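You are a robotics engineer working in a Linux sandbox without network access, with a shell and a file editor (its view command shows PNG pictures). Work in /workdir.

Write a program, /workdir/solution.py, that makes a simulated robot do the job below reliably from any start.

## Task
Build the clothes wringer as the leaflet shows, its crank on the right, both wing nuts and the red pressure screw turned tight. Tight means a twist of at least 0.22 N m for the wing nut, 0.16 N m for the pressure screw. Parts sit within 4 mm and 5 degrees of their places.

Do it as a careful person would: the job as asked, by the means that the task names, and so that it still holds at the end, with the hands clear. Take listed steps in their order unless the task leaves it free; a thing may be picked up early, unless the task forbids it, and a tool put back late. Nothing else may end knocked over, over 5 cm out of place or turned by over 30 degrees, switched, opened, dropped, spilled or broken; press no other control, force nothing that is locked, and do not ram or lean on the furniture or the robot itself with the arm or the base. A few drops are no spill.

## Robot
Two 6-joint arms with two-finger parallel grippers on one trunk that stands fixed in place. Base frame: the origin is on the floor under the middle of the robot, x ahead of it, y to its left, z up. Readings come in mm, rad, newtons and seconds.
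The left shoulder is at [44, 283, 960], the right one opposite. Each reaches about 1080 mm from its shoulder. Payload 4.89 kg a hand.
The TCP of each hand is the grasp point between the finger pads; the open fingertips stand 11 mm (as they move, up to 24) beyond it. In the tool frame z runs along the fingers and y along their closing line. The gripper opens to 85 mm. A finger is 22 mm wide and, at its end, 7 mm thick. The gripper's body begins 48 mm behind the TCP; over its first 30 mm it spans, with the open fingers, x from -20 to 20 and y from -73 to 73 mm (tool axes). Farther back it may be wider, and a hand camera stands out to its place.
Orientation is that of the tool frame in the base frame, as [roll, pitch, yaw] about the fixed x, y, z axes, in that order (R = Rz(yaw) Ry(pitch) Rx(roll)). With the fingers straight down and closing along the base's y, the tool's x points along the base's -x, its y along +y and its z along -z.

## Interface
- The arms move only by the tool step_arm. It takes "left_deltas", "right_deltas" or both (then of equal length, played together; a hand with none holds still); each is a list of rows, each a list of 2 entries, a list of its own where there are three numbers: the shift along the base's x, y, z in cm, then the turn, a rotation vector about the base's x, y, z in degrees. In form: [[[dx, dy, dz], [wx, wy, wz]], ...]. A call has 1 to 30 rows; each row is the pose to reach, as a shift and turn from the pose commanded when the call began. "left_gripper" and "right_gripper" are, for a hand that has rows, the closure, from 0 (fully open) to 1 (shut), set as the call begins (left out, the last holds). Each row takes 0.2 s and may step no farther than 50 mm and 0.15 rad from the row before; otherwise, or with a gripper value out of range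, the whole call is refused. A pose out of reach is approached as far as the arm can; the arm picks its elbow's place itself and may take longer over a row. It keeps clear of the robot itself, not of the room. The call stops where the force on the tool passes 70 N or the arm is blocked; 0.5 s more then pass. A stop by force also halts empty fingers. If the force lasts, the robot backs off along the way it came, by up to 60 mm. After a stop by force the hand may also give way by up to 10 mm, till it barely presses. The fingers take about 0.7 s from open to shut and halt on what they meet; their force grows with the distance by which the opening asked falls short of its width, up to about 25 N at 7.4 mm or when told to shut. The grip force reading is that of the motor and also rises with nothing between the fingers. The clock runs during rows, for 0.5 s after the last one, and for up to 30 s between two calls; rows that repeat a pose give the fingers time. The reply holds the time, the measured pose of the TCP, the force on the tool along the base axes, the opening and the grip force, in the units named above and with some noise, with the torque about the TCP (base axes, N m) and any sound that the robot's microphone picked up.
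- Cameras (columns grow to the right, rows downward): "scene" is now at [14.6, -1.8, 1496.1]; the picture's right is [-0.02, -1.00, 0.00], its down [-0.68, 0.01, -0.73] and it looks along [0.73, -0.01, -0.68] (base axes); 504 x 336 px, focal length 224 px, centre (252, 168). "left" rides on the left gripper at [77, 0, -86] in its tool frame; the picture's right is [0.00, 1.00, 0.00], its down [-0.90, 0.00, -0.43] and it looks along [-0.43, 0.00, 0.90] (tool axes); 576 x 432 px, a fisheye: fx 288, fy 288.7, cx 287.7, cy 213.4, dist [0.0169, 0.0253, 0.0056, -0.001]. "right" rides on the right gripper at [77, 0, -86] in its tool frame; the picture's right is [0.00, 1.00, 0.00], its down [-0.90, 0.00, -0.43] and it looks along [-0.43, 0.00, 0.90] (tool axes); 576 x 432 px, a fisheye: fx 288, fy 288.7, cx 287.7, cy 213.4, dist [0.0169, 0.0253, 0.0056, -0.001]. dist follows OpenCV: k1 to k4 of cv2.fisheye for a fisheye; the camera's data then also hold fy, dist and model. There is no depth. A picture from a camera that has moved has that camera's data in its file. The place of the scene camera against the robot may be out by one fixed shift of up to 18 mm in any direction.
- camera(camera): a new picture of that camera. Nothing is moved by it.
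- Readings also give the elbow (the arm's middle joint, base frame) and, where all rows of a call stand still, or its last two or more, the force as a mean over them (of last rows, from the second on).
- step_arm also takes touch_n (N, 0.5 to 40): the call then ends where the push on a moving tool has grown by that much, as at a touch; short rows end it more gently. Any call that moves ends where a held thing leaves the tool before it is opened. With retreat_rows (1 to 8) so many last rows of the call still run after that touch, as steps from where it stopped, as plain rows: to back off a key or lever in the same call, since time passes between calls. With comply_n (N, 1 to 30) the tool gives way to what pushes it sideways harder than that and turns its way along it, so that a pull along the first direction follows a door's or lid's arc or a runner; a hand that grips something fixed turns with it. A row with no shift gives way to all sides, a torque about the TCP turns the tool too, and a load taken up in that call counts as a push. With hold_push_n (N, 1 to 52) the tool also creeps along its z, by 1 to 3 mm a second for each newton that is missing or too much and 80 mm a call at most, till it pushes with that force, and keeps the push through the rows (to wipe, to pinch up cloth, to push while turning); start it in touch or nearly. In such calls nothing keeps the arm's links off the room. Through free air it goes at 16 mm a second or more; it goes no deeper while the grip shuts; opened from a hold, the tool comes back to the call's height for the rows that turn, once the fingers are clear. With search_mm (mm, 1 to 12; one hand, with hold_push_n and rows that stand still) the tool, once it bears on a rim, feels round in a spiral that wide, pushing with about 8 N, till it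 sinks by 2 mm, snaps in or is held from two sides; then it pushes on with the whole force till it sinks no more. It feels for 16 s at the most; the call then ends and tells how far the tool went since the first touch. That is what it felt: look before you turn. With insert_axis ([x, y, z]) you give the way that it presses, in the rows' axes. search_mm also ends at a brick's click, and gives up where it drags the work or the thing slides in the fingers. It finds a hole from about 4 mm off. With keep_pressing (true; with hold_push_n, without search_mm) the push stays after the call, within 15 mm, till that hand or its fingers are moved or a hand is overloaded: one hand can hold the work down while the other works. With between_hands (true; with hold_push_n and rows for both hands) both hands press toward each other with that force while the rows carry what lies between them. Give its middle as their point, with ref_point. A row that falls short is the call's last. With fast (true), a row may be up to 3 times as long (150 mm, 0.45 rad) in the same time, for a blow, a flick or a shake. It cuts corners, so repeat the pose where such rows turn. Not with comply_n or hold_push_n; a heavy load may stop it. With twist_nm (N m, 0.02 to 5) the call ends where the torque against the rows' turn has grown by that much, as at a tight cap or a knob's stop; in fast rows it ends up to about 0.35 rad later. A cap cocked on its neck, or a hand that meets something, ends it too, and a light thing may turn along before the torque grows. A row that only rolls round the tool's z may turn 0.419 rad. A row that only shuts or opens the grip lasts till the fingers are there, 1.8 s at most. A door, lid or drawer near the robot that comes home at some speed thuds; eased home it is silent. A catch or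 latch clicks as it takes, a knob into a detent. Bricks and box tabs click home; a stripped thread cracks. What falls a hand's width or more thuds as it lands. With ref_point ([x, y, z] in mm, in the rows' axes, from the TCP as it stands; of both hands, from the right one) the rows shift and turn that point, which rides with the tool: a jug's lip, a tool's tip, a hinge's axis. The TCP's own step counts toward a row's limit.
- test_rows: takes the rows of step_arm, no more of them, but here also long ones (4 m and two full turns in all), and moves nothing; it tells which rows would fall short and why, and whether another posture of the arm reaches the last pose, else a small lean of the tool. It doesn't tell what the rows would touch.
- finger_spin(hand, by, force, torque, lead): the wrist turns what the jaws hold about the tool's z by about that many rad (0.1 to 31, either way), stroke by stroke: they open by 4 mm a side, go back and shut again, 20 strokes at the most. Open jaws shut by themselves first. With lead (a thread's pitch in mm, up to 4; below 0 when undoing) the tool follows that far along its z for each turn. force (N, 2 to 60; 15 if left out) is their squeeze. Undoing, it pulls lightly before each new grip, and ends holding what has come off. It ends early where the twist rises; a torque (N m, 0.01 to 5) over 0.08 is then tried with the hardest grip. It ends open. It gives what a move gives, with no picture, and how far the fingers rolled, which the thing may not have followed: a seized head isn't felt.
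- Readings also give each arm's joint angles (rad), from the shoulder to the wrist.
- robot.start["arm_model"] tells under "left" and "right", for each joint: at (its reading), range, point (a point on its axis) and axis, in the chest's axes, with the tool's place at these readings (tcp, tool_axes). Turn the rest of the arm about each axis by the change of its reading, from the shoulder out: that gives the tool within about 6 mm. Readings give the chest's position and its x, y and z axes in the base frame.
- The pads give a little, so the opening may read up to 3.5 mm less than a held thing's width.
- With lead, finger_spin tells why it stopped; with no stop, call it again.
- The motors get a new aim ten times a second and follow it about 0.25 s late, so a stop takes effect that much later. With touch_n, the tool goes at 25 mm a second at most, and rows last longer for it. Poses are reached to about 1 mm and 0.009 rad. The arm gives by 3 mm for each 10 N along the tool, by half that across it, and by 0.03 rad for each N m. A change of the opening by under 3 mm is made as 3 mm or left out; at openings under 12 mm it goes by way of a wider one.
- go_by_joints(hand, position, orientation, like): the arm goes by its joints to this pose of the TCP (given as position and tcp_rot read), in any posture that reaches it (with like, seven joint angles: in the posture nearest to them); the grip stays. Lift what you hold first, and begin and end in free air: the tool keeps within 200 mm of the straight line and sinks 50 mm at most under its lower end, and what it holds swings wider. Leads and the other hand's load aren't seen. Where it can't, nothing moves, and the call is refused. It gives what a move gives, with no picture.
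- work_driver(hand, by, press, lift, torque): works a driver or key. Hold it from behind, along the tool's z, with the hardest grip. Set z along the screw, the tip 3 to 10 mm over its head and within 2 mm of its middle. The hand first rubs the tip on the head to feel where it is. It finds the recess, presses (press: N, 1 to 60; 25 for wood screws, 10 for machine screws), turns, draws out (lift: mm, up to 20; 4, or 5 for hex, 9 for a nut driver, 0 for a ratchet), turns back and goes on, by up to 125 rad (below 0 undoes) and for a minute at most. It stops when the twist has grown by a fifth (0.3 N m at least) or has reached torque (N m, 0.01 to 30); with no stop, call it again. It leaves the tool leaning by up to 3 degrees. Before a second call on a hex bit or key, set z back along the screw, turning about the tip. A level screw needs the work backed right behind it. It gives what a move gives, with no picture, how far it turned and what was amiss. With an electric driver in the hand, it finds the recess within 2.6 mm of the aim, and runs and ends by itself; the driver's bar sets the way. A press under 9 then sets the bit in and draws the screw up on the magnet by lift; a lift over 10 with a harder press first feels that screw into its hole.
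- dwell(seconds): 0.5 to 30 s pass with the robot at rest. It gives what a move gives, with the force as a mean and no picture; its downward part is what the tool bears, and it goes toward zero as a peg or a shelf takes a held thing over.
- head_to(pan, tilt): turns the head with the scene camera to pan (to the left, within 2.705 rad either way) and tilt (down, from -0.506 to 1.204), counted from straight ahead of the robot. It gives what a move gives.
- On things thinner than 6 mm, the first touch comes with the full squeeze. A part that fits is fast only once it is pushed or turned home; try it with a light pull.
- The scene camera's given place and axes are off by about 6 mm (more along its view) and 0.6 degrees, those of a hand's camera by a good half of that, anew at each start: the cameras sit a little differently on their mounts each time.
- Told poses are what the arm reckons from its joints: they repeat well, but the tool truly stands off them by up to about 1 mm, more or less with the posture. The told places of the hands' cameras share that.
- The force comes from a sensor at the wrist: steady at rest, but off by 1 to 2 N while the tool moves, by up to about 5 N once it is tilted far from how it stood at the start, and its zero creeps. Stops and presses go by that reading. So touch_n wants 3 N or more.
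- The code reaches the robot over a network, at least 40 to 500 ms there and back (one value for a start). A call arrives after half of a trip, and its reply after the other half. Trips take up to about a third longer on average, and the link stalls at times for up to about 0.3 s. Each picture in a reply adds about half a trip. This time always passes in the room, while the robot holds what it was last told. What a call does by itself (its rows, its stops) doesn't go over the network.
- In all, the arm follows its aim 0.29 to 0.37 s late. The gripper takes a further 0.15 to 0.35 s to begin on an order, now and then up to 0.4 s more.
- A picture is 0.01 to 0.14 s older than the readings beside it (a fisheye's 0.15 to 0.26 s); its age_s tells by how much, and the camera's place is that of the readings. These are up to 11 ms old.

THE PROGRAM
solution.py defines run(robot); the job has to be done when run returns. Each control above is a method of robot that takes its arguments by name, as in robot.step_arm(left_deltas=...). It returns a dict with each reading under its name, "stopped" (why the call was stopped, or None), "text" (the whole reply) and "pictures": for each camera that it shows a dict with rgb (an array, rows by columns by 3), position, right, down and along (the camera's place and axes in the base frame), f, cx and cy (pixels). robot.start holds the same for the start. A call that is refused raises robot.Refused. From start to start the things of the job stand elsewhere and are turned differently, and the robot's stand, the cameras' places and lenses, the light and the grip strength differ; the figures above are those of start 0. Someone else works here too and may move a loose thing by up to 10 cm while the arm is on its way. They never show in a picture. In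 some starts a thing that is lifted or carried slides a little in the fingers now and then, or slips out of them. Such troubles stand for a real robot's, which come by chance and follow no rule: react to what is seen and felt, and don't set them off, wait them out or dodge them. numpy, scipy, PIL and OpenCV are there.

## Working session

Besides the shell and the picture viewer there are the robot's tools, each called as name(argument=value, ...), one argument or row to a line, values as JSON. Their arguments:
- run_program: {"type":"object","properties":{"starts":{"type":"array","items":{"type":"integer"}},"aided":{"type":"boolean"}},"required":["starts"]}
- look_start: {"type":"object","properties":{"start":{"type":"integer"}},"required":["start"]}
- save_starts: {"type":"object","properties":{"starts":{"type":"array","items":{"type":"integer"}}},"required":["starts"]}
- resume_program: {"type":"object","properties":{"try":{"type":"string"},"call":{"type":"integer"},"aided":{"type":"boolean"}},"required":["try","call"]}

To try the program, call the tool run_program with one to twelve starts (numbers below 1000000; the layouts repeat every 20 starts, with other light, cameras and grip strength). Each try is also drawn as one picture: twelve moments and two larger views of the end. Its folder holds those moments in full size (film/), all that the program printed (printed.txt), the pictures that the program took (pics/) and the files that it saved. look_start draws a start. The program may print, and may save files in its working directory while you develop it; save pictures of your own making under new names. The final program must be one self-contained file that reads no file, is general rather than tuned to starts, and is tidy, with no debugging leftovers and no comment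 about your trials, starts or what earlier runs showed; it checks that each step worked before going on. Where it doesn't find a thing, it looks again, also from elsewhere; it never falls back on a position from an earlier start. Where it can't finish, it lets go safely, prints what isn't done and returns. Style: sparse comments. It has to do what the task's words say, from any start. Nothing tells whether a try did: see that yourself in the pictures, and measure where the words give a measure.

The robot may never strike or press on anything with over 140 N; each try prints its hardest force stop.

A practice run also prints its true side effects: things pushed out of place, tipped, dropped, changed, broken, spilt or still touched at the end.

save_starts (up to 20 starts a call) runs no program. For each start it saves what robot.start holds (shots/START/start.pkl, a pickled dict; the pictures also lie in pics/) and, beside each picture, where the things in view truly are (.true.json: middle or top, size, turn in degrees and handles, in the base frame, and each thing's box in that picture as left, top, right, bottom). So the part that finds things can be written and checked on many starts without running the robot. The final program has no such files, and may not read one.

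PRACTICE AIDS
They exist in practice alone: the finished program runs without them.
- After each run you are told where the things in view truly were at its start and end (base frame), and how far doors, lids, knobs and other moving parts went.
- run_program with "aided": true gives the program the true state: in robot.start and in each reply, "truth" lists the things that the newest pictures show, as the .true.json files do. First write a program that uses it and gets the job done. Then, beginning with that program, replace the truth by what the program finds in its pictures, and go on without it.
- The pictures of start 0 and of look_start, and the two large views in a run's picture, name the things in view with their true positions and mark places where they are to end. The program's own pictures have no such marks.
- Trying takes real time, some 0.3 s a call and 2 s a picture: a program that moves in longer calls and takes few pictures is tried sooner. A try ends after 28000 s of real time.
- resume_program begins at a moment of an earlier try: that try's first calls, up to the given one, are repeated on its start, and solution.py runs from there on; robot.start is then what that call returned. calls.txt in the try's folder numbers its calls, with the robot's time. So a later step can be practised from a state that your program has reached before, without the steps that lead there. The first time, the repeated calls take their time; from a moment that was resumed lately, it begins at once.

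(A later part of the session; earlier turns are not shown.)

```bash
cd /workdir && wc -l src/*.py && cat src/h_hands.py
```

```text
   188 src/a_geom.py
   142 src/b_shapes.py
   210 src/c_vision.py
   155 src/d_kin.py
   120 src/e_kinds.py
   262 src/e_search.py
   206 src/f_cell.py
   252 src/g_plan.py
   381 src/h_hands.py
   255 src/i_threads.py
    16 src/j_run.py
  2187 total


# ---------------------------------------------------------------- finding, carrying and seating parts

# The spaces to look at, as ranges in the frame's axes for the left hand, with distance, lean and opening.
BOARD_LOOKS = [(((-200, 60), (170, 380), [0]), 320, 10, OPEN), (((-250, -80), (-40, 200), [0]), 280, 15, OPEN),
               (((-200, 66), (0, 330), (0, 100)), 360, 45, OPEN)]
FRAME_LOOKS = [(((-66, 66), (0, 128), (0, 200)), 300, 55, 50), (((-66, 66), (-60, 128), (0, 180)), 330, 25, 20)]
WIDE_LOOKS = [(((-250, 100), (330, 560), [0]), 320, 25, OPEN), (((-280, -66), (-100, 150), [0]), 240, 40, OPEN)]
SEARCH_ORDER = [(CRANK, ROLLER), (PAN,), (SPRING,), (BAR, FEED), (SCREW,), (BRASS,), (WOOD,), (NUT,)]


def misfit(kind, T, seat):
    """How far a part is from a seat, in mm and degrees."""
    offset = place(T, kind.painted.middle) - place(seat, kind.painted.middle)
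    if kind.thread:
        return np.linalg.norm(offset - np.clip(offset[2], -12, 0) * EZ), slope(T[:3, 2], seat[:3, 2])
    if kind.painted is RUBBER:
        return np.linalg.norm(offset), min(slope(T[:3, 0], (seat @ twin)[:3, 0]) for twin in kind.twins)
    return np.linalg.norm(offset), min(apart(T, seat @ twin)[1] for twin in kind.twins)


def sits(kind, T, seat):
    mm, degrees = misfit(kind, T, seat)
    return mm < 3.8 and degrees < 8


class Fitter(Cell):
    def holder(self):
        return next((arm for arm in self.arms if arm.load), None)

    def nearest(self, point):
        return self.arms[int(place(inv(self.board), point)[1] < 0)]

    def hiders(self, *without):
        return self.bodies(*without) + [(FIXTURES, self.board)]

    def move_frame(self, T):
        for part in self.parts:
            if part.seated:
                part.T = T @ inv(self.frame) @ part.T
        self.frame = T

    def sweep(self, looks):
        views = []
        for arm in self.arms:
            self.park(arm.other)
            own = []
            for ranges, distance, lean, width in [] if arm.load else looks:
                points = place(self.board, box(*ranges) * (1, arm.side, 1))
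                own += filter(None, [self.look(arm, points, distance, lean, own[-2:], width=width)])
            views += own
        return views

    def survey(self):
        for x, yaw in ((620, 30), (520, 0), (680, 50)):
            views = []
            for arm in self.arms:
                self.travel(arm, shift(x, arm.side * 230, 1090) @ rz(-arm.side * yaw) @ ry(-20) @ DOWN)
                views.append(self.view(arm))
            frame = find_frame(views)
            if frame.support > 0.35:
                break
        else:
            raise Setback("the frame is nowhere to be seen")
        self.frame = self.board = frame.T
        views += self.sweep(BOARD_LOOKS[:2] + FRAME_LOOKS[:1] + BOARD_LOOKS[2:] + FRAME_LOOKS[1:])
        frame, mounts = calibrate(self.frame, views)
        for arm in self.arms:
            arm.mount = arm.mount @ mounts[arm.name]
        self.frame, self.board = frame.T, frame.T @ shift(z=-1.2)
        self.parts = [Part(kind) for kind in LEAFLET for _ in kind.seats]
        self.take_stock(views)
        return True

    def take_stock(self, views, wanted=None, empty=()):
        """Finds all loose parts. Of the wanted kind, the likeliest find is kept however doubtful it is."""
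        loose = [part for part in self.parts if not part.seated and all(arm.load is not part for arm in self.arms)]
        for part in loose:
            part.T = None
        for kinds in SEARCH_ORDER:
            parts = [part for part in loose if part.kind in kinds]
            found = identify([part.kind for part in parts], views, self.board, self.bodies(), wanted, empty) if parts else []
            best = max((score for part, (score, _) in zip(parts, found) if part.kind is wanted), default=None)
            for part, (score, T) in zip(parts, found):
                part.T = T if score > 0.5 or score == best else None
            note("stock", kinds[0].name, [score for score, _ in found], [fmt(place(inv(self.board), T[:3, 3])) for _, T in found]) if min([1] + [score for score, _ in found]) < 0.7 or wanted in kinds else None

    def close_look(self, part):
        """Fixes the pose of a lying part from nearby; returns whether it is there."""
        kind, spot = part.kind, place(part.T, part.kind.painted.middle)
        arm = self.nearest(spot)
        self.park(arm.other)
        points, others, self.close_ups = place(part.T, part.shape.points[::12]), self.hiders(part), []
        views, good = self.close_ups, 1.1 if kind.long else 0.9
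        for k, lean in enumerate((20, 45, 55, 35)):
            views += filter(None, [self.look(arm, points, 250 if kind.long else 165, lean, views, others)])
            if k > 0 and views:
                found = polish(kind, part.T, views, self.board, others)
                found = better(found, examine(kind, spot, heading(part.T), views, self.board, others), 0.02)
                if found[0] < good:
                    found = better(found, examine(kind, spot, heading(part.T), views, self.board, others, True), 0.08)
                if found[0] < good and kind.long:
                    found = better(found, identify([kind], views, self.board, self.bodies(part))[0], 0.15)
                score, T = found
                note("close", kind.name, score, apart(T, part.T), place(inv(self.board), T[:3, 3]), slope(T[:3, 2]))
                if score > (good if k < 3 else 0.6):
                    part.T = shift(z=np.clip(sunken(kind, T, self.board), 0, 4)) @ T
                    return True
                if score < 0.4:
                    break
        return False

    def anchor(self, part):
        """The shape that holds a part's seat, its pose in the frame's axes, and all the other bodies."""
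        for base in self.parts:
            if base.kind is part.kind.base:
                return base.shape, base.seat, self.bodies(part, base)
        return FRAME, np.eye(4), self.bodies(part)[1:]

    def landmark(self, part, points):
        """The part's anchor as a body to be fitted mainly by its edges near these points."""
        shape, at, _ = self.anchor(part)
        away = cdist(place(self.frame @ at, shape.points), points).min(1)
        return Body(shape, self.frame @ at, (1.5, 1.5, 1, 0.002, 0.002, 0.004), weights=0.02 + np.exp(-(away / 55) ** 2))

    def frame_seems_moved(self, part, views):
        shape, at, others = self.anchor(part)
        body = Body(shape, self.frame @ at, (3, 3, 1, 0.002, 0.002, 0.02))
        fit([body], [view.but(play=(0.7, 0.002)) for view in views], others + [(part.shape, part.T)], (4, 3, 2, 1.5))
        mm, degrees = apart(body.T, body.prior)
        note("frame", body.support, body.count, difference(body.T, body.prior))
        return body.count > 100 and (body.support < 0.38 or mm > 2.5 or degrees > 0.8)

    def refind_frame(self):
        """Returns how far its posts have moved."""
        views = self.sweep(FRAME_LOOKS)
        frames = [Body(FRAME, T, (5, 5, 1, 0.002, 0.002, 0.03)) for T in (self.frame, find_frame(views).T)]
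        for frame in frames:
            fit([frame], [view.but(play=(0.4, 0.001)) for view in views], self.bodies()[1:], (8, 5, 3, 2, 1.5))
        frame = max(frames, key=lambda body: body.support)
        note("frame anew", frame.support, difference(frame.T, self.frame))
        if frame.support < 0.35:
            raise Setback("the frame is nowhere to be seen")
        mm, degrees = apart(frame.T, self.frame)
        self.move_frame(frame.T)
        return mm + POST_Y * np.radians(degrees)

    def measure(self, arm, views, entry=None):
        """Finds how the part lies in the fingers. With the points of an entry, returns the frame's pose as this arm meets it there."""
        part = arm.load
        _, at, others = (None, np.eye(4), self.bodies(part)) if entry is None else self.anchor(part)
        pad = arm.T @ shift(z=fingertip(arm.width) - 8)

        def fitted(T):
            bodies = [Body(part.shape, T, (2, 0.5, 2, 0.03, 0.08, 0.03), pad)] + ([] if entry is None else [self.landmark(part, entry)])
            fit(bodies, [view.but(play=(0.15, 0.0005) if view.name == arm.name else (1, 0.002)) for view in views],
                others, (4, 3, 2, 1.5))
            return bodies

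        def merit(found):
            mm, degrees = apart(found[0].T @ inv(part.T) @ pad, pad)
            return found[0].support + match(part.kind, found[0].T, views, self.board, others)[0] - mm / 50 - degrees / 200

        bodies = fitted(part.T)
        if bodies[0].support < 0.75:
            across, tried = np.linspace(-10, 10, 11), []
            shifts = box(across, [0], across) @ pad[:3, :3].T
            for degrees in np.arange(-30, 31, 2.5 if part.kind.long else 6):
                T = pad @ ry(degrees) @ inv(pad) @ part.T
                scores = match(part.kind, T, views, self.board, others, shifts) - 0.012 * np.linalg.norm(shifts, axis=1)
                tried.append((scores.max() - abs(degrees) / 500, shift(*shifts[scores.argmax()]) @ T))
            bodies = max([bodies] + [fitted(T) for _, T in sorted(tried, key=lambda t: -t[0])[:2]], key=merit)
        body, frame = bodies[0], bodies[-1]
        note("measure", body.support, body.count, difference(inv(arm.T) @ body.T, arm.grip), body.doubt[:3],
             *([] if entry is None else [frame.support, frame.count, difference(frame.T, frame.prior)]), views=views, bodies=bodies)
        if body.support > 0.2:
            part.T, arm.grip = body.T, inv(arm.T) @ body.T
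        return frame.T @ inv(at)

    def take(self, part, stop, rough=False):
        """Closes in on the part from the end of the stop's way back, and grips it."""
        arm, tool = stop.arm, part.T @ inv(stop.at) @ stop.tool
        arm.way_out = [shift(*offset) @ tool for offset in stop.back]
        part.misses.append(tool)
        self.line(arm, arm.way_out[0])
        if self.feel(arm, tool):
            if apart(arm.T, tool)[0] > 3:
                raise Setback("the fingers met something")
            self.line(arm, shift(z=1.5) @ arm.T)
        else:
            self.settle(arm, tool)
        self.jaws(arm, 0)
        note("grip", arm.width, stop.grasp.width, arm.force)
        if arm.width < 1.5 or not (rough or -4 < arm.width - stop.grasp.width < 2.5):
            self.jaws(arm, stop.opening)
            raise Setback("the fingers missed the part")
        part.misses.pop()
        arm.load, arm.grip, arm.jams = part, inv(stop.grasp.T), 0

    def let_go(self, stop):
        arm = stop.arm
        arm.load, arm.way_out = None, [shift(*offset) @ arm.T for offset in stop.back]
        self.jaws(arm, stop.opening)
        self.withdraw(arm)

    def withdraw(self, arm):
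        while arm.way_out:
            self.line(arm, arm.way_out.pop(0), 15)

    def pick(self, part, stop, rough=False):
        arm = stop.arm
        self.park(arm.other)
        self.travel(arm, shift(*stop.back[-1]) @ stop.tool, stop.opening)
        view, others = self.view(arm).but(play=(0.15, 0.0005)), self.hiders(part)
        alone = refine(part.kind, part.T, [view], others, (3, 2), (1.5, 1.5, 1.5, 0.03, 0.03, 0.03))
        note("pregrasp", alone.support, alone.count, difference(alone.T, part.T), views=[view], bodies=[alone])
        if alone.support < 0.2:
            raise Setback("the part is no longer where it was")
        before = part.T
        part.T = refine(part.kind, part.T, [view] + [v.but(play=(0.7, 0.0015)) for v in self.close_ups], others, (3, 2, 1.5)).T
        stop.at = part.T @ inv(before) @ stop.at if part.kind is not ROLLER else shift(*(part.T - before)[:3, 3]) @ stop.at
        part.T = stop.at
        self.take(part, stop, rough)
        arm.way_out = [shift(*offset) @ arm.T for offset in stop.way]
        self.withdraw(arm)
        self.measure(arm, [self.view(arm)])

    def hand_over(self, give, take):
        part = give.arm.load
        self.park(take.arm)
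        self.travel(give.arm, give.tool)
        self.travel(take.arm, shift(*take.back[-1]) @ take.tool, take.opening)
        self.measure(give.arm, [self.view(give.arm), self.view(take.arm)])
        self.take(part, take)
        take.arm.way_out = []
        self.let_go(give)
        self.measure(take.arm, [self.view(take.arm), self.view(give.arm)])
        self.park(give.arm)

    def put_down(self, stop):
        arm = stop.arm
        self.park(arm.other)
        self.travel(arm, shift(*stop.way[-1]) @ stop.tool)
        arm.way_out = [arm.T]
        self.feel(arm, shift(z=-2.5) @ stop.tool, 3)
        self.let_go(stop)

    def lower(self, arm, depth):
        """Feels the tool down by this depth, giving way to what pushes it aside."""
        start, zero, stalls = arm.T[:3, 3], arm.force, 0
        for leg in range(16):
            before, push = arm.T[2, 3], (arm.force - zero)[:2]
            left = depth - start[2] + before
            if left < 2.2 or stalls > 1 or np.linalg.norm((arm.T[:3, 3] - start)[:2]) > 3.5:
                return
            aside = shift(*push / GIVE * (np.linalg.norm(push) > 1)) @ arm.T
            drops = np.linspace(0, left if left < 45 else 35, 4)
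            stopped = self.follow(arm, [shift(z=-drop) @ aside for drop in (*drops, drops[-1], drops[-1])], touch_n=TOUCH + 2 * (leg > 0))
            stalls = stalls + 1 if stopped and before - arm.T[2, 3] < 0.4 else 0
            note("  leg", stopped, arm.T[:3, 3] - start + depth * EZ, arm.force - zero)

    def insert(self, stop, seat):
        """Lowers the held part into its seat, with the other hand's camera looking on."""
        arm, part, kind = stop.arm, stop.arm.load, stop.arm.load.kind
        frame, stance = self.frame, inv(self.frame) @ stop.at
        entry = place(frame @ shift(*kind.way[0]) @ stance, part.shape.points[::12])
        swept = [arm.cloud([*strung(stop.tool, stop.way, 40), *strung(stop.tool, stop.back, 40)])]

        def slack():
            return pose(R=rotation(rotvec(stop.grasp.T @ arm.grip) * kind.axle))

        def tool_at(offset):
            return frame @ shift(*offset) @ stance @ slack() @ inv(arm.grip)

        def with_onlooker(views):
            hiders = self.bodies(part) + [(hand_shape(round(arm.width)), tool_at(kind.way[0]))]
            return views + [self.look(arm.other, entry, 260 if kind.long else 170, 65, views, hiders, swept) or self.view(arm.other)]

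        def approach():
            self.park(arm.other)
            self.travel(arm, tool_at(kind.way[-1]))
            return with_onlooker([self.view(arm)])

        def has_room():
            tool = stop.at @ slack() @ inv(arm.grip)
            return stop.room(arm.linkage.along(strung(tool, stop.way), 0.03), arm.width) > -1

        views = approach()
        frame = self.measure(arm, views, entry)
        if self.frame_seems_moved(part, views):
            if self.refind_frame() > 2:
                return
            frame = self.measure(arm, approach(), entry)
        if not has_room():
            note("no room")
            return
        arm.way_out, arm.jams = [tool_at(kind.way[-1])], arm.jams + 1
        self.line(arm, tool_at(kind.way[-1]))
        if self.feel(arm, tool_at(kind.way[0])):
            raise Setback("the part met something over its seat")
        arm.way_out = [tool_at(offset) for offset in kind.way]
        for attempt, aside in enumerate([(0, 0), (0, 0), (1, 0), (-1, 0), (0, 1), (0, -1)]):
            views = [self.view(arm), self.view(arm.other)]
            frame = self.measure(arm, with_onlooker(views) if attempt < 2 else views, entry)
            if not has_room():
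                note("no room")
                return
            self.settle(arm, tool_at(kind.way[0] + np.multiply((*aside, 0), 2.3 if kind.long else 1.3)))
            self.lower(arm, kind.way[0][2] + 1.5)
            height = (inv(frame) @ part.T - stance)[2, 3]
            note("descend", height)
            if height < (4 if kind is SCREW else 2):
                break
            self.line(arm, shift(z=kind.way[0][2] - height) @ arm.T, 15)
        else:
            raise Setback("the part does not go in")
        self.let_go(stop)
        self.confirm(part, seat, [self.view(arm), self.view(arm.other)])

    def confirm(self, part, seat, views):
        """Checks in the pictures that a part sits in its seat."""
        kind, stance = part.kind, inv(self.frame) @ part.T
        guess = min((seat @ T for T, _ in kind.stances if kind.painted is not part.shape or kind is NUT or T[2, 3] == 0),
                    key=lambda T: apart(T, stance)[1] if kind is not CRANK else apart(T, seat)[1])
        body = Body(part.shape, self.frame @ guess, (3, 3, 3, 0.08, 0.08, 0.08))
        mark, (_, at, others) = self.landmark(part, place(body.T, part.shape.points[::12])), self.anchor(part)
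        fit([body, mark], [view.but(play=(0.7, 0.002)) for view in views], others, (4, 3, 2, 1.5))
        part.T = mark.prior @ inv(mark.T) @ body.T
        note("confirm", body.support, body.count, misfit(kind, part.T, self.frame @ seat), difference(part.T, self.frame @ guess), views=views, bodies=[body, mark])
        if body.support > 0.25 and body.count > 15 and sits(kind, part.T, self.frame @ seat):
            part.seat = seat

    def find(self, kind, seat):
        """A loose part of this kind, the handiest for the seat, with its pose fixed."""
        parts, empty = [part for part in self.parts if part.kind is kind and not part.seated], []
        for search in range(6):
            known = [part for part in parts if part.T is not None]
            if known:
                part = min(known, key=lambda p: np.linalg.norm(p.middle - place(self.frame, seat[:3, 3])))
                if self.close_look(part):
                    return part
                empty += [place(part.T, kind.painted.middle)] * (search > 0)
            if search == 2:
                part.T = self.frame @ seat
            else:
                self.take_stock(self.sweep(BOARD_LOOKS + WIDE_LOOKS * (search > 0)), kind, empty)
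        raise Setback(f"the {kind.name} is nowhere to be seen")

    def step(self, kind, seat):
        """Brings a part one move nearer to the seat."""
        arm = self.holder()
        part = arm.load if arm else self.find(kind, seat)
        if not arm and sits(kind, part.T, self.frame @ seat):
            part.seat = seat
            return
        how, plan = Planner(self, part).plan(seat, regrip=bool(arm and arm.jams > 1))
        note("plan", kind.name, how, plan and (plan.cost, plan.first.arm.name, slope(plan.first.tool[:3, 2], -EZ)))
        if plan is None:
            if arm:
                arm.jams = 0
            raise Setback(f"there is no way to take the {kind.name}")
        if not arm:
            self.pick(part, plan.first, how == "aside")
        if how == "aside" or (arm and how == "board"):
            self.put_down(plan.then)
        elif arm and how == "hand":
            self.hand_over(*plan.then)
        elif arm:
            self.insert(plan.then, seat)

    def recover(self):
        """Notices a part that has left the fingers, and takes the hands back from where a setback left them."""
        for arm in self.arms:
            if arm.load:
                with suppress(Slip):
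                    self.jaws(arm, 0)
                if arm.width < 1.5:
                    note("lost", arm.load.kind.name, place(inv(self.frame), arm.load.middle))
                    arm.load.T, arm.load = None, None
            self.withdraw(arm)
```

```bash
cd /workdir && cat src/e_kinds.py && cat src/g_plan.py
```

```text
# ---------------------------------------------------------------- the kinds of parts

Grasp = namedtuple("Grasp", "T width cost")
Thread = namedtuple("Thread", "core span level pitch tight travel")
UPRIGHT = [np.eye(4)]
EITHER_WAY = [np.eye(4), rz(180)]
ANY_SIDE = [np.eye(4), rx(180), rx(90), ry(90)]
RUBBER = Shape([rod(0, [(-78, 19), (78, 19)])], 50)
HANDLE = Shape([box((-25, 25), (-6, 6), (39.5, 51.5)), rod(2, [(35, 9), (53, 9)])], 50)


class Kind:
    """rests: the attitudes in which it lies; steady: in how many of them it may be put down.
    twins: poses in its own axes that leave it looking the same.
    holds: the ways to pinch it. stances: the poses about its seat in which it may be let go, with their costs.
    way: the offsets from the seat by which it comes in, the nearest first. base: the part that holds its seat.
    painted: the piece that has the colour. trim: other pieces, with their colours."""

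    def __init__(self, name, shape, colour, rests=UPRIGHT, seats=(), twins=EITHER_WAY, painted=None, holds=(),
                 stances=((np.eye(4), 0),), way=(), thread=None, base=None, trim=(), steady=1):
        self.name, self.shape, self.colour, self.rests, self.seats, self.twins = name, shape, colour, rests, seats, twins
        self.painted, self.holds, self.way, self.thread = painted or shape, holds, np.array(way, float), thread
        self.stances = [(T @ twin, cost) for T, cost in stances for twin in twins]
        self.long, self.base, self.trim, self.steady = bool(shape.half.max() > 50), base, trim, steady
        self.axle = EX * (painted is RUBBER) + EZ * bool(thread)

    @cached_property
    def grasps(self):
        grasps = []
        for hold in self.holds:
            some = list(pinches(*hold))
            hands = carried([grasp.T for grasp in some], hand_spheres(round(some[0].width) + 5))
            grasps += itertools.compress(some, clearance(hands, [(self.shape, np.eye(4))], 2) > 1.2)
        return grasps


def pinches(closing, width, spots, depths, asides=(0,), cost=0.0):
    """Grasps from all round the closing axis. spots: x, y, z and cost; depths: how far the fingertips pass them."""
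    z = unit(np.cross(closing, EY if closing[0] else EX))
    for lean, flip in itertools.product(range(0, 360, 15), (0, 180)):
        R = turn(closing, lean) @ pose(R=np.c_[np.cross(closing, z), closing, z]) @ rz(flip)
        for spot, depth, aside in itertools.product(spots, depths, asides):
            yield Grasp(shift(*spot[:3]) @ R @ shift(aside, 0, depth - fingertip(width)), width,
                        cost + spot[3] + (max(depths) - depth) / 8 + abs(aside) / 12 + 0.5 * abs(np.sin(np.radians(2 * lean))))


def snatches(shape, T):
    """Rough grasps from above, on whatever of a lying part comes between the pads."""
    points = place(T, shape.points)
    for yaw, lean, aside, height in itertools.product(range(0, 360, 15), (0, -25, 25), range(-16, 17, 4), (1.5, 4, 7, 11)):
        middle = place(shift(*points.mean(0)) @ rz(yaw), (aside, 0, 0))
        tips = shift(*middle[:2], points[:, 2].min() + height + abs(lean) / 10) @ rz(yaw) @ ry(lean) @ DOWN
        between = place(inv(tips), points)
        between = between[(np.abs(between[:, 0]) < 10.5) & (between[:, 2] < -1)]
        if len(between) < 20:
            continue
        low, high = between[:, 1].min(), between[:, 1].max()
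        a, b = (between[np.abs(between[:, 1] - y) < 0.8][:, ::2] for y in (low, high))
        skew = np.linalg.norm(np.max([a.min(0) - b.max(0), b.min(0) - a.max(0), [0, 0]], 0)) / (high - low + 0.1)
        bite = min(np.minimum(11 - np.abs(side[:, 0]), -side[:, 1]).max() for side in (a, b))
        if 3 < high - low < 62 and skew < 0.25 and bite > 1.5:
            tool = tips @ shift(0, (low + high) / 2, -fingertip(high - low))
            yield Grasp(inv(T) @ tool, high - low, 8 * skew + 6 / bite + abs(lean) / 50)


def spread_along(y, z, reach, balance=0):
    return [(x, y, z, abs(x - balance) / 30) for x in np.linspace(-reach, reach, 7)]


def rocked(half_width, rolls, rises):
    return [(shift(z=rise + half_width * abs(np.sin(np.radians(roll)))) @ rx(roll), (roll / 12) ** 2 + rise / 4)
            for roll in rolls for rise in rises]


def bearing_holds(z):
    spot, depths, asides = [(0, 0, z, 0)], (-5, -2, 1, 4, 8), (-7, 0, 7)
    return [(EX, 25.2, spot, depths, asides), (EY, 25.7, spot, depths[2:], asides, 1), (EZ, 2 * z, spot, depths[2:], asides, 1)]


def rises(*heights):
    return np.outer(heights, EZ)


ANY_YAW = [(rz(yaw), 0) for yaw in range(0, 180, 15)]
STAND = Kind("frame", FRAME, None)
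PAN = Kind("drip pan", pan_shape(), "slate", [np.eye(4), rx(180)], [shift(z=20) @ rz(90)],
           holds=[(EY, 57.5, spread_along(0, 14.5, 66), (4.5, 6.5, 9))], stances=rocked(26.5, (0, -8, 8, -15, 15), (0, 3)),
           way=[(0, 0, 14), (-90, 0, 105)])
WOOD = Kind("wooden bearing", bearing_shape(0, 11.8, 17.9, 22, 5.45, 9.9), "walnut", ANY_SIDE,
            [shift(0, s * POST_Y, SLOT_FLOOR) @ rz(90) for s in (1, -1)], holds=bearing_holds(11), way=rises(113, 155), steady=4)
CRANK = Kind("crank roller", roller_shape(True), "white", [rx(-90), rx(90)], [shift(z=86) @ rz(-90)], UPRIGHT, RUBBER,
             [(rx(roll)[:3, 1], 38, spread_along(0, 0, 60, 25)[1:], (5, 12)) for roll in range(0, 180, 20)],
             [(rx(roll), (roll / 40) ** 2) for roll in range(-90, 91, 10)], rises(101, 160),
             trim=[(Shape([CRANK_ARM], 50), "red")])
ROLLER = Kind("plain roller", roller_shape(False), "white", seats=[shift(z=124) @ rz(90)], painted=RUBBER,
              holds=[(EY, 38, spread_along(0, 0, 60), (5, 12))], stances=[(rx(roll), 0) for roll in range(0, 360, 15)],
              way=rises(63, 122))
BRASS = Kind("brass bearing", bearing_shape(28, 10.2, 3.9, 0, 6, 9.4), "brass", ANY_SIDE,
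             [shift(0, s * POST_Y, 118) @ rz(90) for s in (1, -1)], holds=bearing_holds(14), way=rises(65, 107), steady=4)
SPRING = Kind("leaf spring", spring_shape(), "navy", [np.eye(4), rx(90), rx(180)], [shift(z=146) @ rz(90)],
              holds=[(EY, 14.8, [(0, 0, 19.7, 0)], (5, 10)), (EZ, 7.5, [(0, 0, 19.7, 0)], (4, 9)),
                     (EY, 13.4, [(s * x, 0, z, x / 25) for x, z in ((30, 18), (48, 15), (66, 10)) for s in (1, -1)], (4, 8))],
              stances=rocked(12, (0, -10, 10, -20, 20), (0,)), way=rises(37, 98))
BAR = Kind("top bar", bar_shape(), "pale", [np.eye(4), rx(90), rx(180)], [shift(z=POST_TOP) @ rz(90)],
           holds=[(EY, 48, spread_along(0, 10, 84), (3, 7, 11)), (EZ, 20, spread_along(0, 10, 75), (-12, -8, -2))],
           way=rises(38, 72))
NUT = Kind("wing nut", nut_shape(), "steel", [rx(115), np.eye(4), rx(160), rx(90), ry(17) @ rx(90), ry(-17) @ rx(90)],
           [shift(-s * STUD_X, s * POST_Y, STUD_TOP - 6) for s in (1, -1)],
           holds=[(EX, 38, [(0, 0, 13, 0)], (2.5, 3.3, 4.2, 7), (-7.5, -6, 0, 6, 7.5), 1), (EY, 4, [(0, 0, 16, 0)], (3, 5, 14), (-6, 0, 6))],
           stances=ANY_YAW, way=rises(10, 35), thread=Thread(15, 38, -4, 1.0, 0.22, 5.5), steady=3)
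SCREW = Kind("pressure screw", screw_shape(), "red", [rx(90), np.eye(4)], [shift(z=POST_TOP + 3)], painted=HANDLE,
             holds=[(EX, 50, [(0, 0, 45.5, 0)], (3, 5, 8), (-6, 0, 6), 1), (EY, 18, [(0, 0, 45, 0)], (5, 9))],
             stances=ANY_YAW, way=rises(21, 48), thread=Thread(18, 50, 27, 1.5, 0.16, 7.5), base=BAR)
FEED = Kind("feed board", feed_shape(), "pale", [np.eye(4), rx(90), rx(-165)], [shift(-46.3, 0, 94) @ rz(-90)], UPRIGHT,
            holds=[(EY, 45.4, spread_along(-0.3, 4.4, 84), (2.5, 5, 8)), (EY, 10.5, spread_along(-17.7, 15, 93), (2, 4.5), (0,), 0.5),
                   (unit((0, 10.5, 20.4)), 23, spread_along(-17.7, 10.2, 75), (5, 9), (0,), 0.5)],
            way=[(0, 0, 22), (-40, 0, 40)])
LEAFLET = [PAN, WOOD, CRANK, ROLLER, BRASS, SPRING, BAR, NUT, SCREW, FEED]


# ---------------------------------------------------------------- choosing grasps

Plan = namedtuple("Plan", "cost first then")


def strung(T, offsets, step=14):
    """Poses from T along a run of offsets."""
    knots = np.vstack([np.zeros(3), offsets])
    points = [np.linspace(a, b, int(np.linalg.norm(b - a) / step) + 1, endpoint=False) for a, b in zip(knots, knots[1:])]
    return np.array([shift(*p) @ T for p in np.vstack(points + [knots[-1]])])


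def cramped(room):
    return max(0, 5 - room) ** 2 / 8 if room > 0.9 else np.inf


class Stop:
    """An arm with a part in its fingers at the pose at. The part comes or goes by the offsets in way, the open hand
    by those in back. bound is what it costs at the least."""

    def __init__(self, arm, grasp, shape, at, way, obstacles, bound, q, taking):
        self.arm, self.grasp, self.shape, self.at, self.way, self.obstacles = arm, grasp, shape, at, way, obstacles
        self.bound, self.q, self.taking, self.opening, self.back = bound, q, taking, None, None
        self.own = [(shape, at)]

    @property
    def tool(self):
        return self.at @ self.grasp.T

    def room(self, qs, width, more=()):
        if qs is None:
            return -np.inf
        return clearance(self.arm.linkage.spheres(qs, hand_spheres(round(width))), self.obstacles + list(more), 5).min()

    @cached_property
    def cost(self):
        width, along, best = self.grasp.width, self.arm.linkage.along, np.inf
        if self.room(self.q, width + 2) < 0.9:
            return best
        qs = along(strung(self.tool, self.way))
        loaded = self.room(qs, width)
        if loaded < 0.9:
            return best
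        straight = -45 * self.tool[:3, 2]
        for back in ([self.way[-1][2] * EZ], [straight, straight + 30 * EZ]):
            out = along(strung(self.tool, back))
            for gap in (8, 5, 3) if out is not None else ():
                extra = (8 - gap) ** 2 / (16 if self.taking else 80)
                if extra < best:
                    room = min(loaded, self.room(out, width + 2 * gap), self.room(out, width + 2 * gap, self.own) + 1)
                    if extra + cramped(room) < best:
                        best, self.opening, self.back = extra + cramped(room), width + 2 * gap, back
        return self.bound + best + strain(qs).max() - strain(self.q)


def cheapest(stops, limit=np.inf):
    best = None
    for stop in stops:
        if stop.bound >= limit:
            break
        if stop.cost < limit:
            best, limit = stop, stop.cost
    return best


class Planner:
    """Finds how a part gets to its seat: in one go, from hand to hand, or by way of the board."""

    def __init__(self, cell, part):
        self.cell, self.part, self.kind, self.obstacles = cell, part, part.kind, cell.obstacles(part)
        self.holder = next((arm for arm in cell.arms if arm.load is part), None)
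        self.grasps = {arm: list(part.kind.grasps) for arm in cell.arms}
        self.ends, self.wedged = {}, None
        if self.holder:
            held = Grasp(inv(self.holder.grip), self.holder.width, 0)
            if clearance(carried(held.T, hand_spheres(round(held.width) + 10)), [(part.shape, np.eye(4))])[0] < 0:
                self.wedged = held
            stop = Stop(self.holder, held, part.shape, part.T, None, [], 0, self.holder.q, True)
            self.grasps[self.holder].append(held)
            stop.cost, self.starts = 0, {(self.holder, id(held)): [stop]}
        else:
            rolls = range(0, 360, 15) if self.kind is ROLLER else [0]
            self.starts = self.stops([(part.T @ rx(roll), 0) for roll in rolls], self.lift(), True)

    def lift(self):
        x, y, z = place(inv(self.cell.frame), self.part.middle)
        return rises(max(55, 240 - z) if abs(x) < 40 and abs(y) < 140 else 55)

    def stops(self, poses, way, taking):
        """The stops within reach for the part at these poses, by arm and grasp, the cheapest first."""
        stops = {}
        for arm, grasps in self.grasps.items():
            tools = np.array([T for T, _ in poses])[:, None] @ np.array([grasp.T for grasp in grasps])
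            qs = arm.linkage.joints(tools)
            bounds = np.array([[cost] for _, cost in poses]) + strain(qs) + 0 * arm.linkage.joints(shift(*way[-1]) @ tools)[..., 0]
            bounds[tools[..., 2, 2] > 0.3] = np.nan
            for miss in self.part.misses:
                near = np.linalg.norm(tools[..., :3, 3] - miss[:3, 3], axis=-1) < 15
                bounds += 1.5 * near * (tools[..., :3, 2] @ miss[:3, 2] > 0.97) * (np.abs(tools[..., :3, 1] @ miss[:3, 1]) > 0.9)
            obstacles = self.obstacles + [arm.other.parked]
            for i, k in zip(*np.unravel_index(np.argsort(bounds, None)[:np.isfinite(bounds).sum()], bounds.shape)):
                stop = Stop(arm, grasps[k], self.kind.shape, poses[i][0], way, obstacles, bounds[i, k], qs[i, k], taking)
                if grasps[k] is self.wedged:
                    stop.own, stop.bound = [], stop.bound + 3
                stops.setdefault((arm, id(grasps[k])), []).append(stop)
        return stops

    @staticmethod
    def direct(starts, ends, limit=9.0):
        bound = lambda key: starts[key][0].grasp.cost + starts[key][0].bound + ends[key][0].bound
        best = None
        for key in sorted(starts.keys() & ends.keys(), key=bound):
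            own = starts[key][0].grasp.cost
            if bound(key) >= limit:
                break
            first = cheapest(starts[key], limit - own - ends[key][0].bound)
            then = first and cheapest(ends[key], limit - own - first.cost)
            if then:
                cost = own + first.cost + then.cost + 0.15 * np.abs(first.q - then.q).max()
                if cost < limit:
                    best, limit = Plan(cost, first, then), cost - 0.2
        return best

    def by_handover(self, limit):
        """The plan's second entry is the pair of stops in the air."""
        core = np.array([(0, 0, 5, 16), (0, 0, -50, 30), (0, 0, -105, 42), (0, 0, -170, 45), (0, 0, -240, 50), (82, 0, -97, 22)])
        best, tries = None, 0
        for giver in self.cell.arms:
            groups = [[stops for (arm, _), stops in table.items() if arm is who]
                      for table, who in ((self.starts, giver), (self.ends, giver.other))]
            groups = [sorted(group, key=lambda stops: stops[0].grasp.cost + stops[0].bound)[:700] for group in groups]
            if not all(groups):
                continue
            a, b = (carried([stops[0].grasp.T for stops in group], core) for group in groups)
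            gaps = reduce(np.minimum, (cdist(a[:, i, :3], b[:, j, :3]) - core[i, 3] - core[j, 3] for i, j in np.ndindex(6, 6)))
            bounds = np.add.outer(*([stops[0].grasp.cost + stops[0].bound for stops in group] for group in groups))
            bounds += np.where(gaps > 8, np.maximum(30 - gaps, 0) / 20, np.inf)
            chosen = lru_cache(None)(lambda side, k: cheapest(groups[side][k], 6))
            for i, j in zip(*np.unravel_index(np.argsort(bounds, None), bounds.shape)):
                if bounds[i, j] >= limit or tries > 400:
                    break
                first, last = chosen(0, i), chosen(0, i) and chosen(1, j)
                if last:
                    cost = bounds[i, j] + first.cost - groups[0][i][0].bound + last.cost - groups[1][j][0].bound
                    tries += cost < limit
                    meeting = cost < limit and self.meeting(first, last, limit - cost)
                    if meeting:
                        best, limit = Plan(cost + meeting[0], first, meeting[1:]), cost + meeting[0] - 0.5
        return best

    @cached_property
    def air(self):
        return np.array([self.cell.board @ shift(x, y, z) @ rz(yaw) @ rx(roll) @ shift(*-self.kind.painted.middle)
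                         for x, y, z in box([-160], (-90, 0, 90), (110, 170, 250))
                         for yaw in range(0, 360, 30) for roll in range(0, 360, 30)])

    def meeting(self, first, last, limit):
        """Where in the air the part can pass from the first stop's grasp to the last one's."""
        pair = first, last
        qs = [stop.arm.linkage.joints(self.air @ stop.grasp.T, -0.1) for stop in pair]
        costs = (sum(strain(q) + 0.1 * np.abs(q - stop.q).max(1) for q, stop in zip(qs, pair))
                 + (self.air[:, 2, 3] - self.air[:, 2, 3].min()) / 200)
        for k in np.argsort(costs)[:12]:
            if not costs[k] < limit:
                break
            at, stops, sweeps = self.air[k], [], []
            for stop, q in zip(pair, qs):
                stops.append(Stop(stop.arm, stop.grasp, stop.shape, at, None, [], 0, q[k], True))
                stops[-1].opening, stops[-1].back = stop.grasp.width + 16, [-60 * stops[-1].tool[:3, 2]]
                out = stop.arm.linkage.along(strung(stops[-1].tool, stops[-1].back, 35))
                if out is not None:
                    sweeps.append(stop.arm.linkage.spheres(out, hand_spheres(round(stops[-1].opening))))
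            solid = self.obstacles + [(LAYER, self.cell.board)]
            if (len(sweeps) == 2 and clearance(carried(at, first.shape.spheres), solid, 20)[0] >= 20
                    and all(clearance(sweep, solid).min() >= 15 and clearance(sweep, [(first.shape, at)], 2).min() > 1.5
                            and clearance(sweep, [(Cloud(other[0]), np.eye(4))], 7).min() >= 7
                            for sweep, other in zip(sweeps, sweeps[::-1]))):
                return costs[k], *stops
        return None

    def clearings(self, rests):
        """Poses on free places of the board for these attitudes and all headings, the handiest places first."""
        board, step = self.cell.board, 6
        xs, ys = np.arange(-240, 121, step), np.arange(-402, 403, step)
        grid = box(xs, ys, [5])
        spots, solid = place(board, grid), [(FIXTURES, board)] + self.cell.bodies(self.part)
        inland = np.min([grid[:, 0] - BOARD_FRONT, 105 - grid[:, 0], 390 - np.abs(grid[:, 1])], 0)
        room = np.minimum(clearance(np.c_[spots, np.zeros(len(spots))][:, None], solid, 45), 10 + 2 * inland)
        for rest, rank, yaw in itertools.product(rests, range(3), range(0, 360, 30)):
            R = rz(heading(board) + yaw) @ pose(R=rest[:3, :3])
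            outline = place(rz(yaw) @ pose(R=rest[:3, :3]), self.kind.shape.points - self.kind.painted.middle)
            cells = np.round(outline[:, :2] / step).astype(int)
            reach = np.abs(cells).max()
            kernel = np.zeros((2 * reach + 1,) * 2, np.uint8)
            kernel[tuple((cells + reach).T)] = 1
            free = cv2.erode(np.float32(room).reshape(len(xs), -1), kernel).ravel()
            costs = np.where(free > 10, -free / 12 + np.abs(spots[:, 1]) / 200 + spots[:, 0] / 150, np.inf)
            for _ in range(rank):
                costs[np.linalg.norm(spots - spots[costs.argmin()], axis=1) < 70] = np.inf
            if costs.min() < np.inf:
                yield resting(self.kind, R, spots[costs.argmin()], board)

    def by_board(self, limit, drop=0):
        """The plan's second entry is the stop that puts the part down."""
        best, count = None, 0
        rests = sorted(self.kind.rests[:self.kind.steady], key=lambda rest: slope(rest[2, :3]))
        rests = [rest @ twin for rest in rests for twin in (self.kind.twins if slope(rest[2, :3]) > 1 else UPRIGHT)]
        for at in self.clearings(rests):
            stops = self.stops([(at, 0)], rises(55), True)
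            drops = self.stops([(at, 0), (shift(z=drop) @ at, 1)], rises(55), False) if drop else stops
            first = self.direct(self.starts, drops, limit)
            onward = first and self.direct(stops, self.ends, limit - first.cost)
            cost = first.cost + (onward.cost if onward else 9 + slope(at[:3, 2]) / 45) if first else np.inf
            if cost < limit:
                best, limit = Plan(cost, first.first, first.then), cost - 0.3
            count += best is not None
            if count > 14 and limit < 9:
                break
        return best

    def aside(self):
        """Only takes the part to a free place, if need be with a rough grasp and in the attitude that it has."""
        best = None
        if self.holder:
            self.grasps = {self.holder: self.grasps[self.holder][-1:]}
        else:
            self.grasps = dict.fromkeys(self.cell.arms, self.kind.grasps + list(snatches(self.kind.shape, self.part.T)))
            self.starts = self.stops([(self.part.T, 0)], self.lift(), True)
            best = self.by_board(16, 3)
            if best:
                return best
        for at in self.clearings([rz(-heading(self.part.T)) @ self.part.T]):
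            stops = self.stops([(shift(z=z) @ at, z / 8) for z in (0, 4, 9, 18)], rises(55), False)
            best = self.direct(self.starts, stops, best.cost - 0.3 if best else 16) or best
        return best

    def plan(self, seat, regrip=False):
        """Returns the name of the best way and its plan."""
        stances = [(self.cell.frame @ seat @ T, cost) for T, cost in self.kind.stances]
        self.ends = self.stops(stances, self.kind.way @ self.cell.frame[:3, :3].T, False)
        how, best = "seat", None if regrip else self.direct(self.starts, self.ends)
        ways = [("hand", self.by_handover)] * self.kind.long + [("board", self.by_board)]
        for name, way in ways:
            limit = best.cost - 3 if best else 16
            better = limit > 2 and way(limit)
            if better:
                how, best = name, better
            if best:
                return how, best
        return "aside", self.aside()
```

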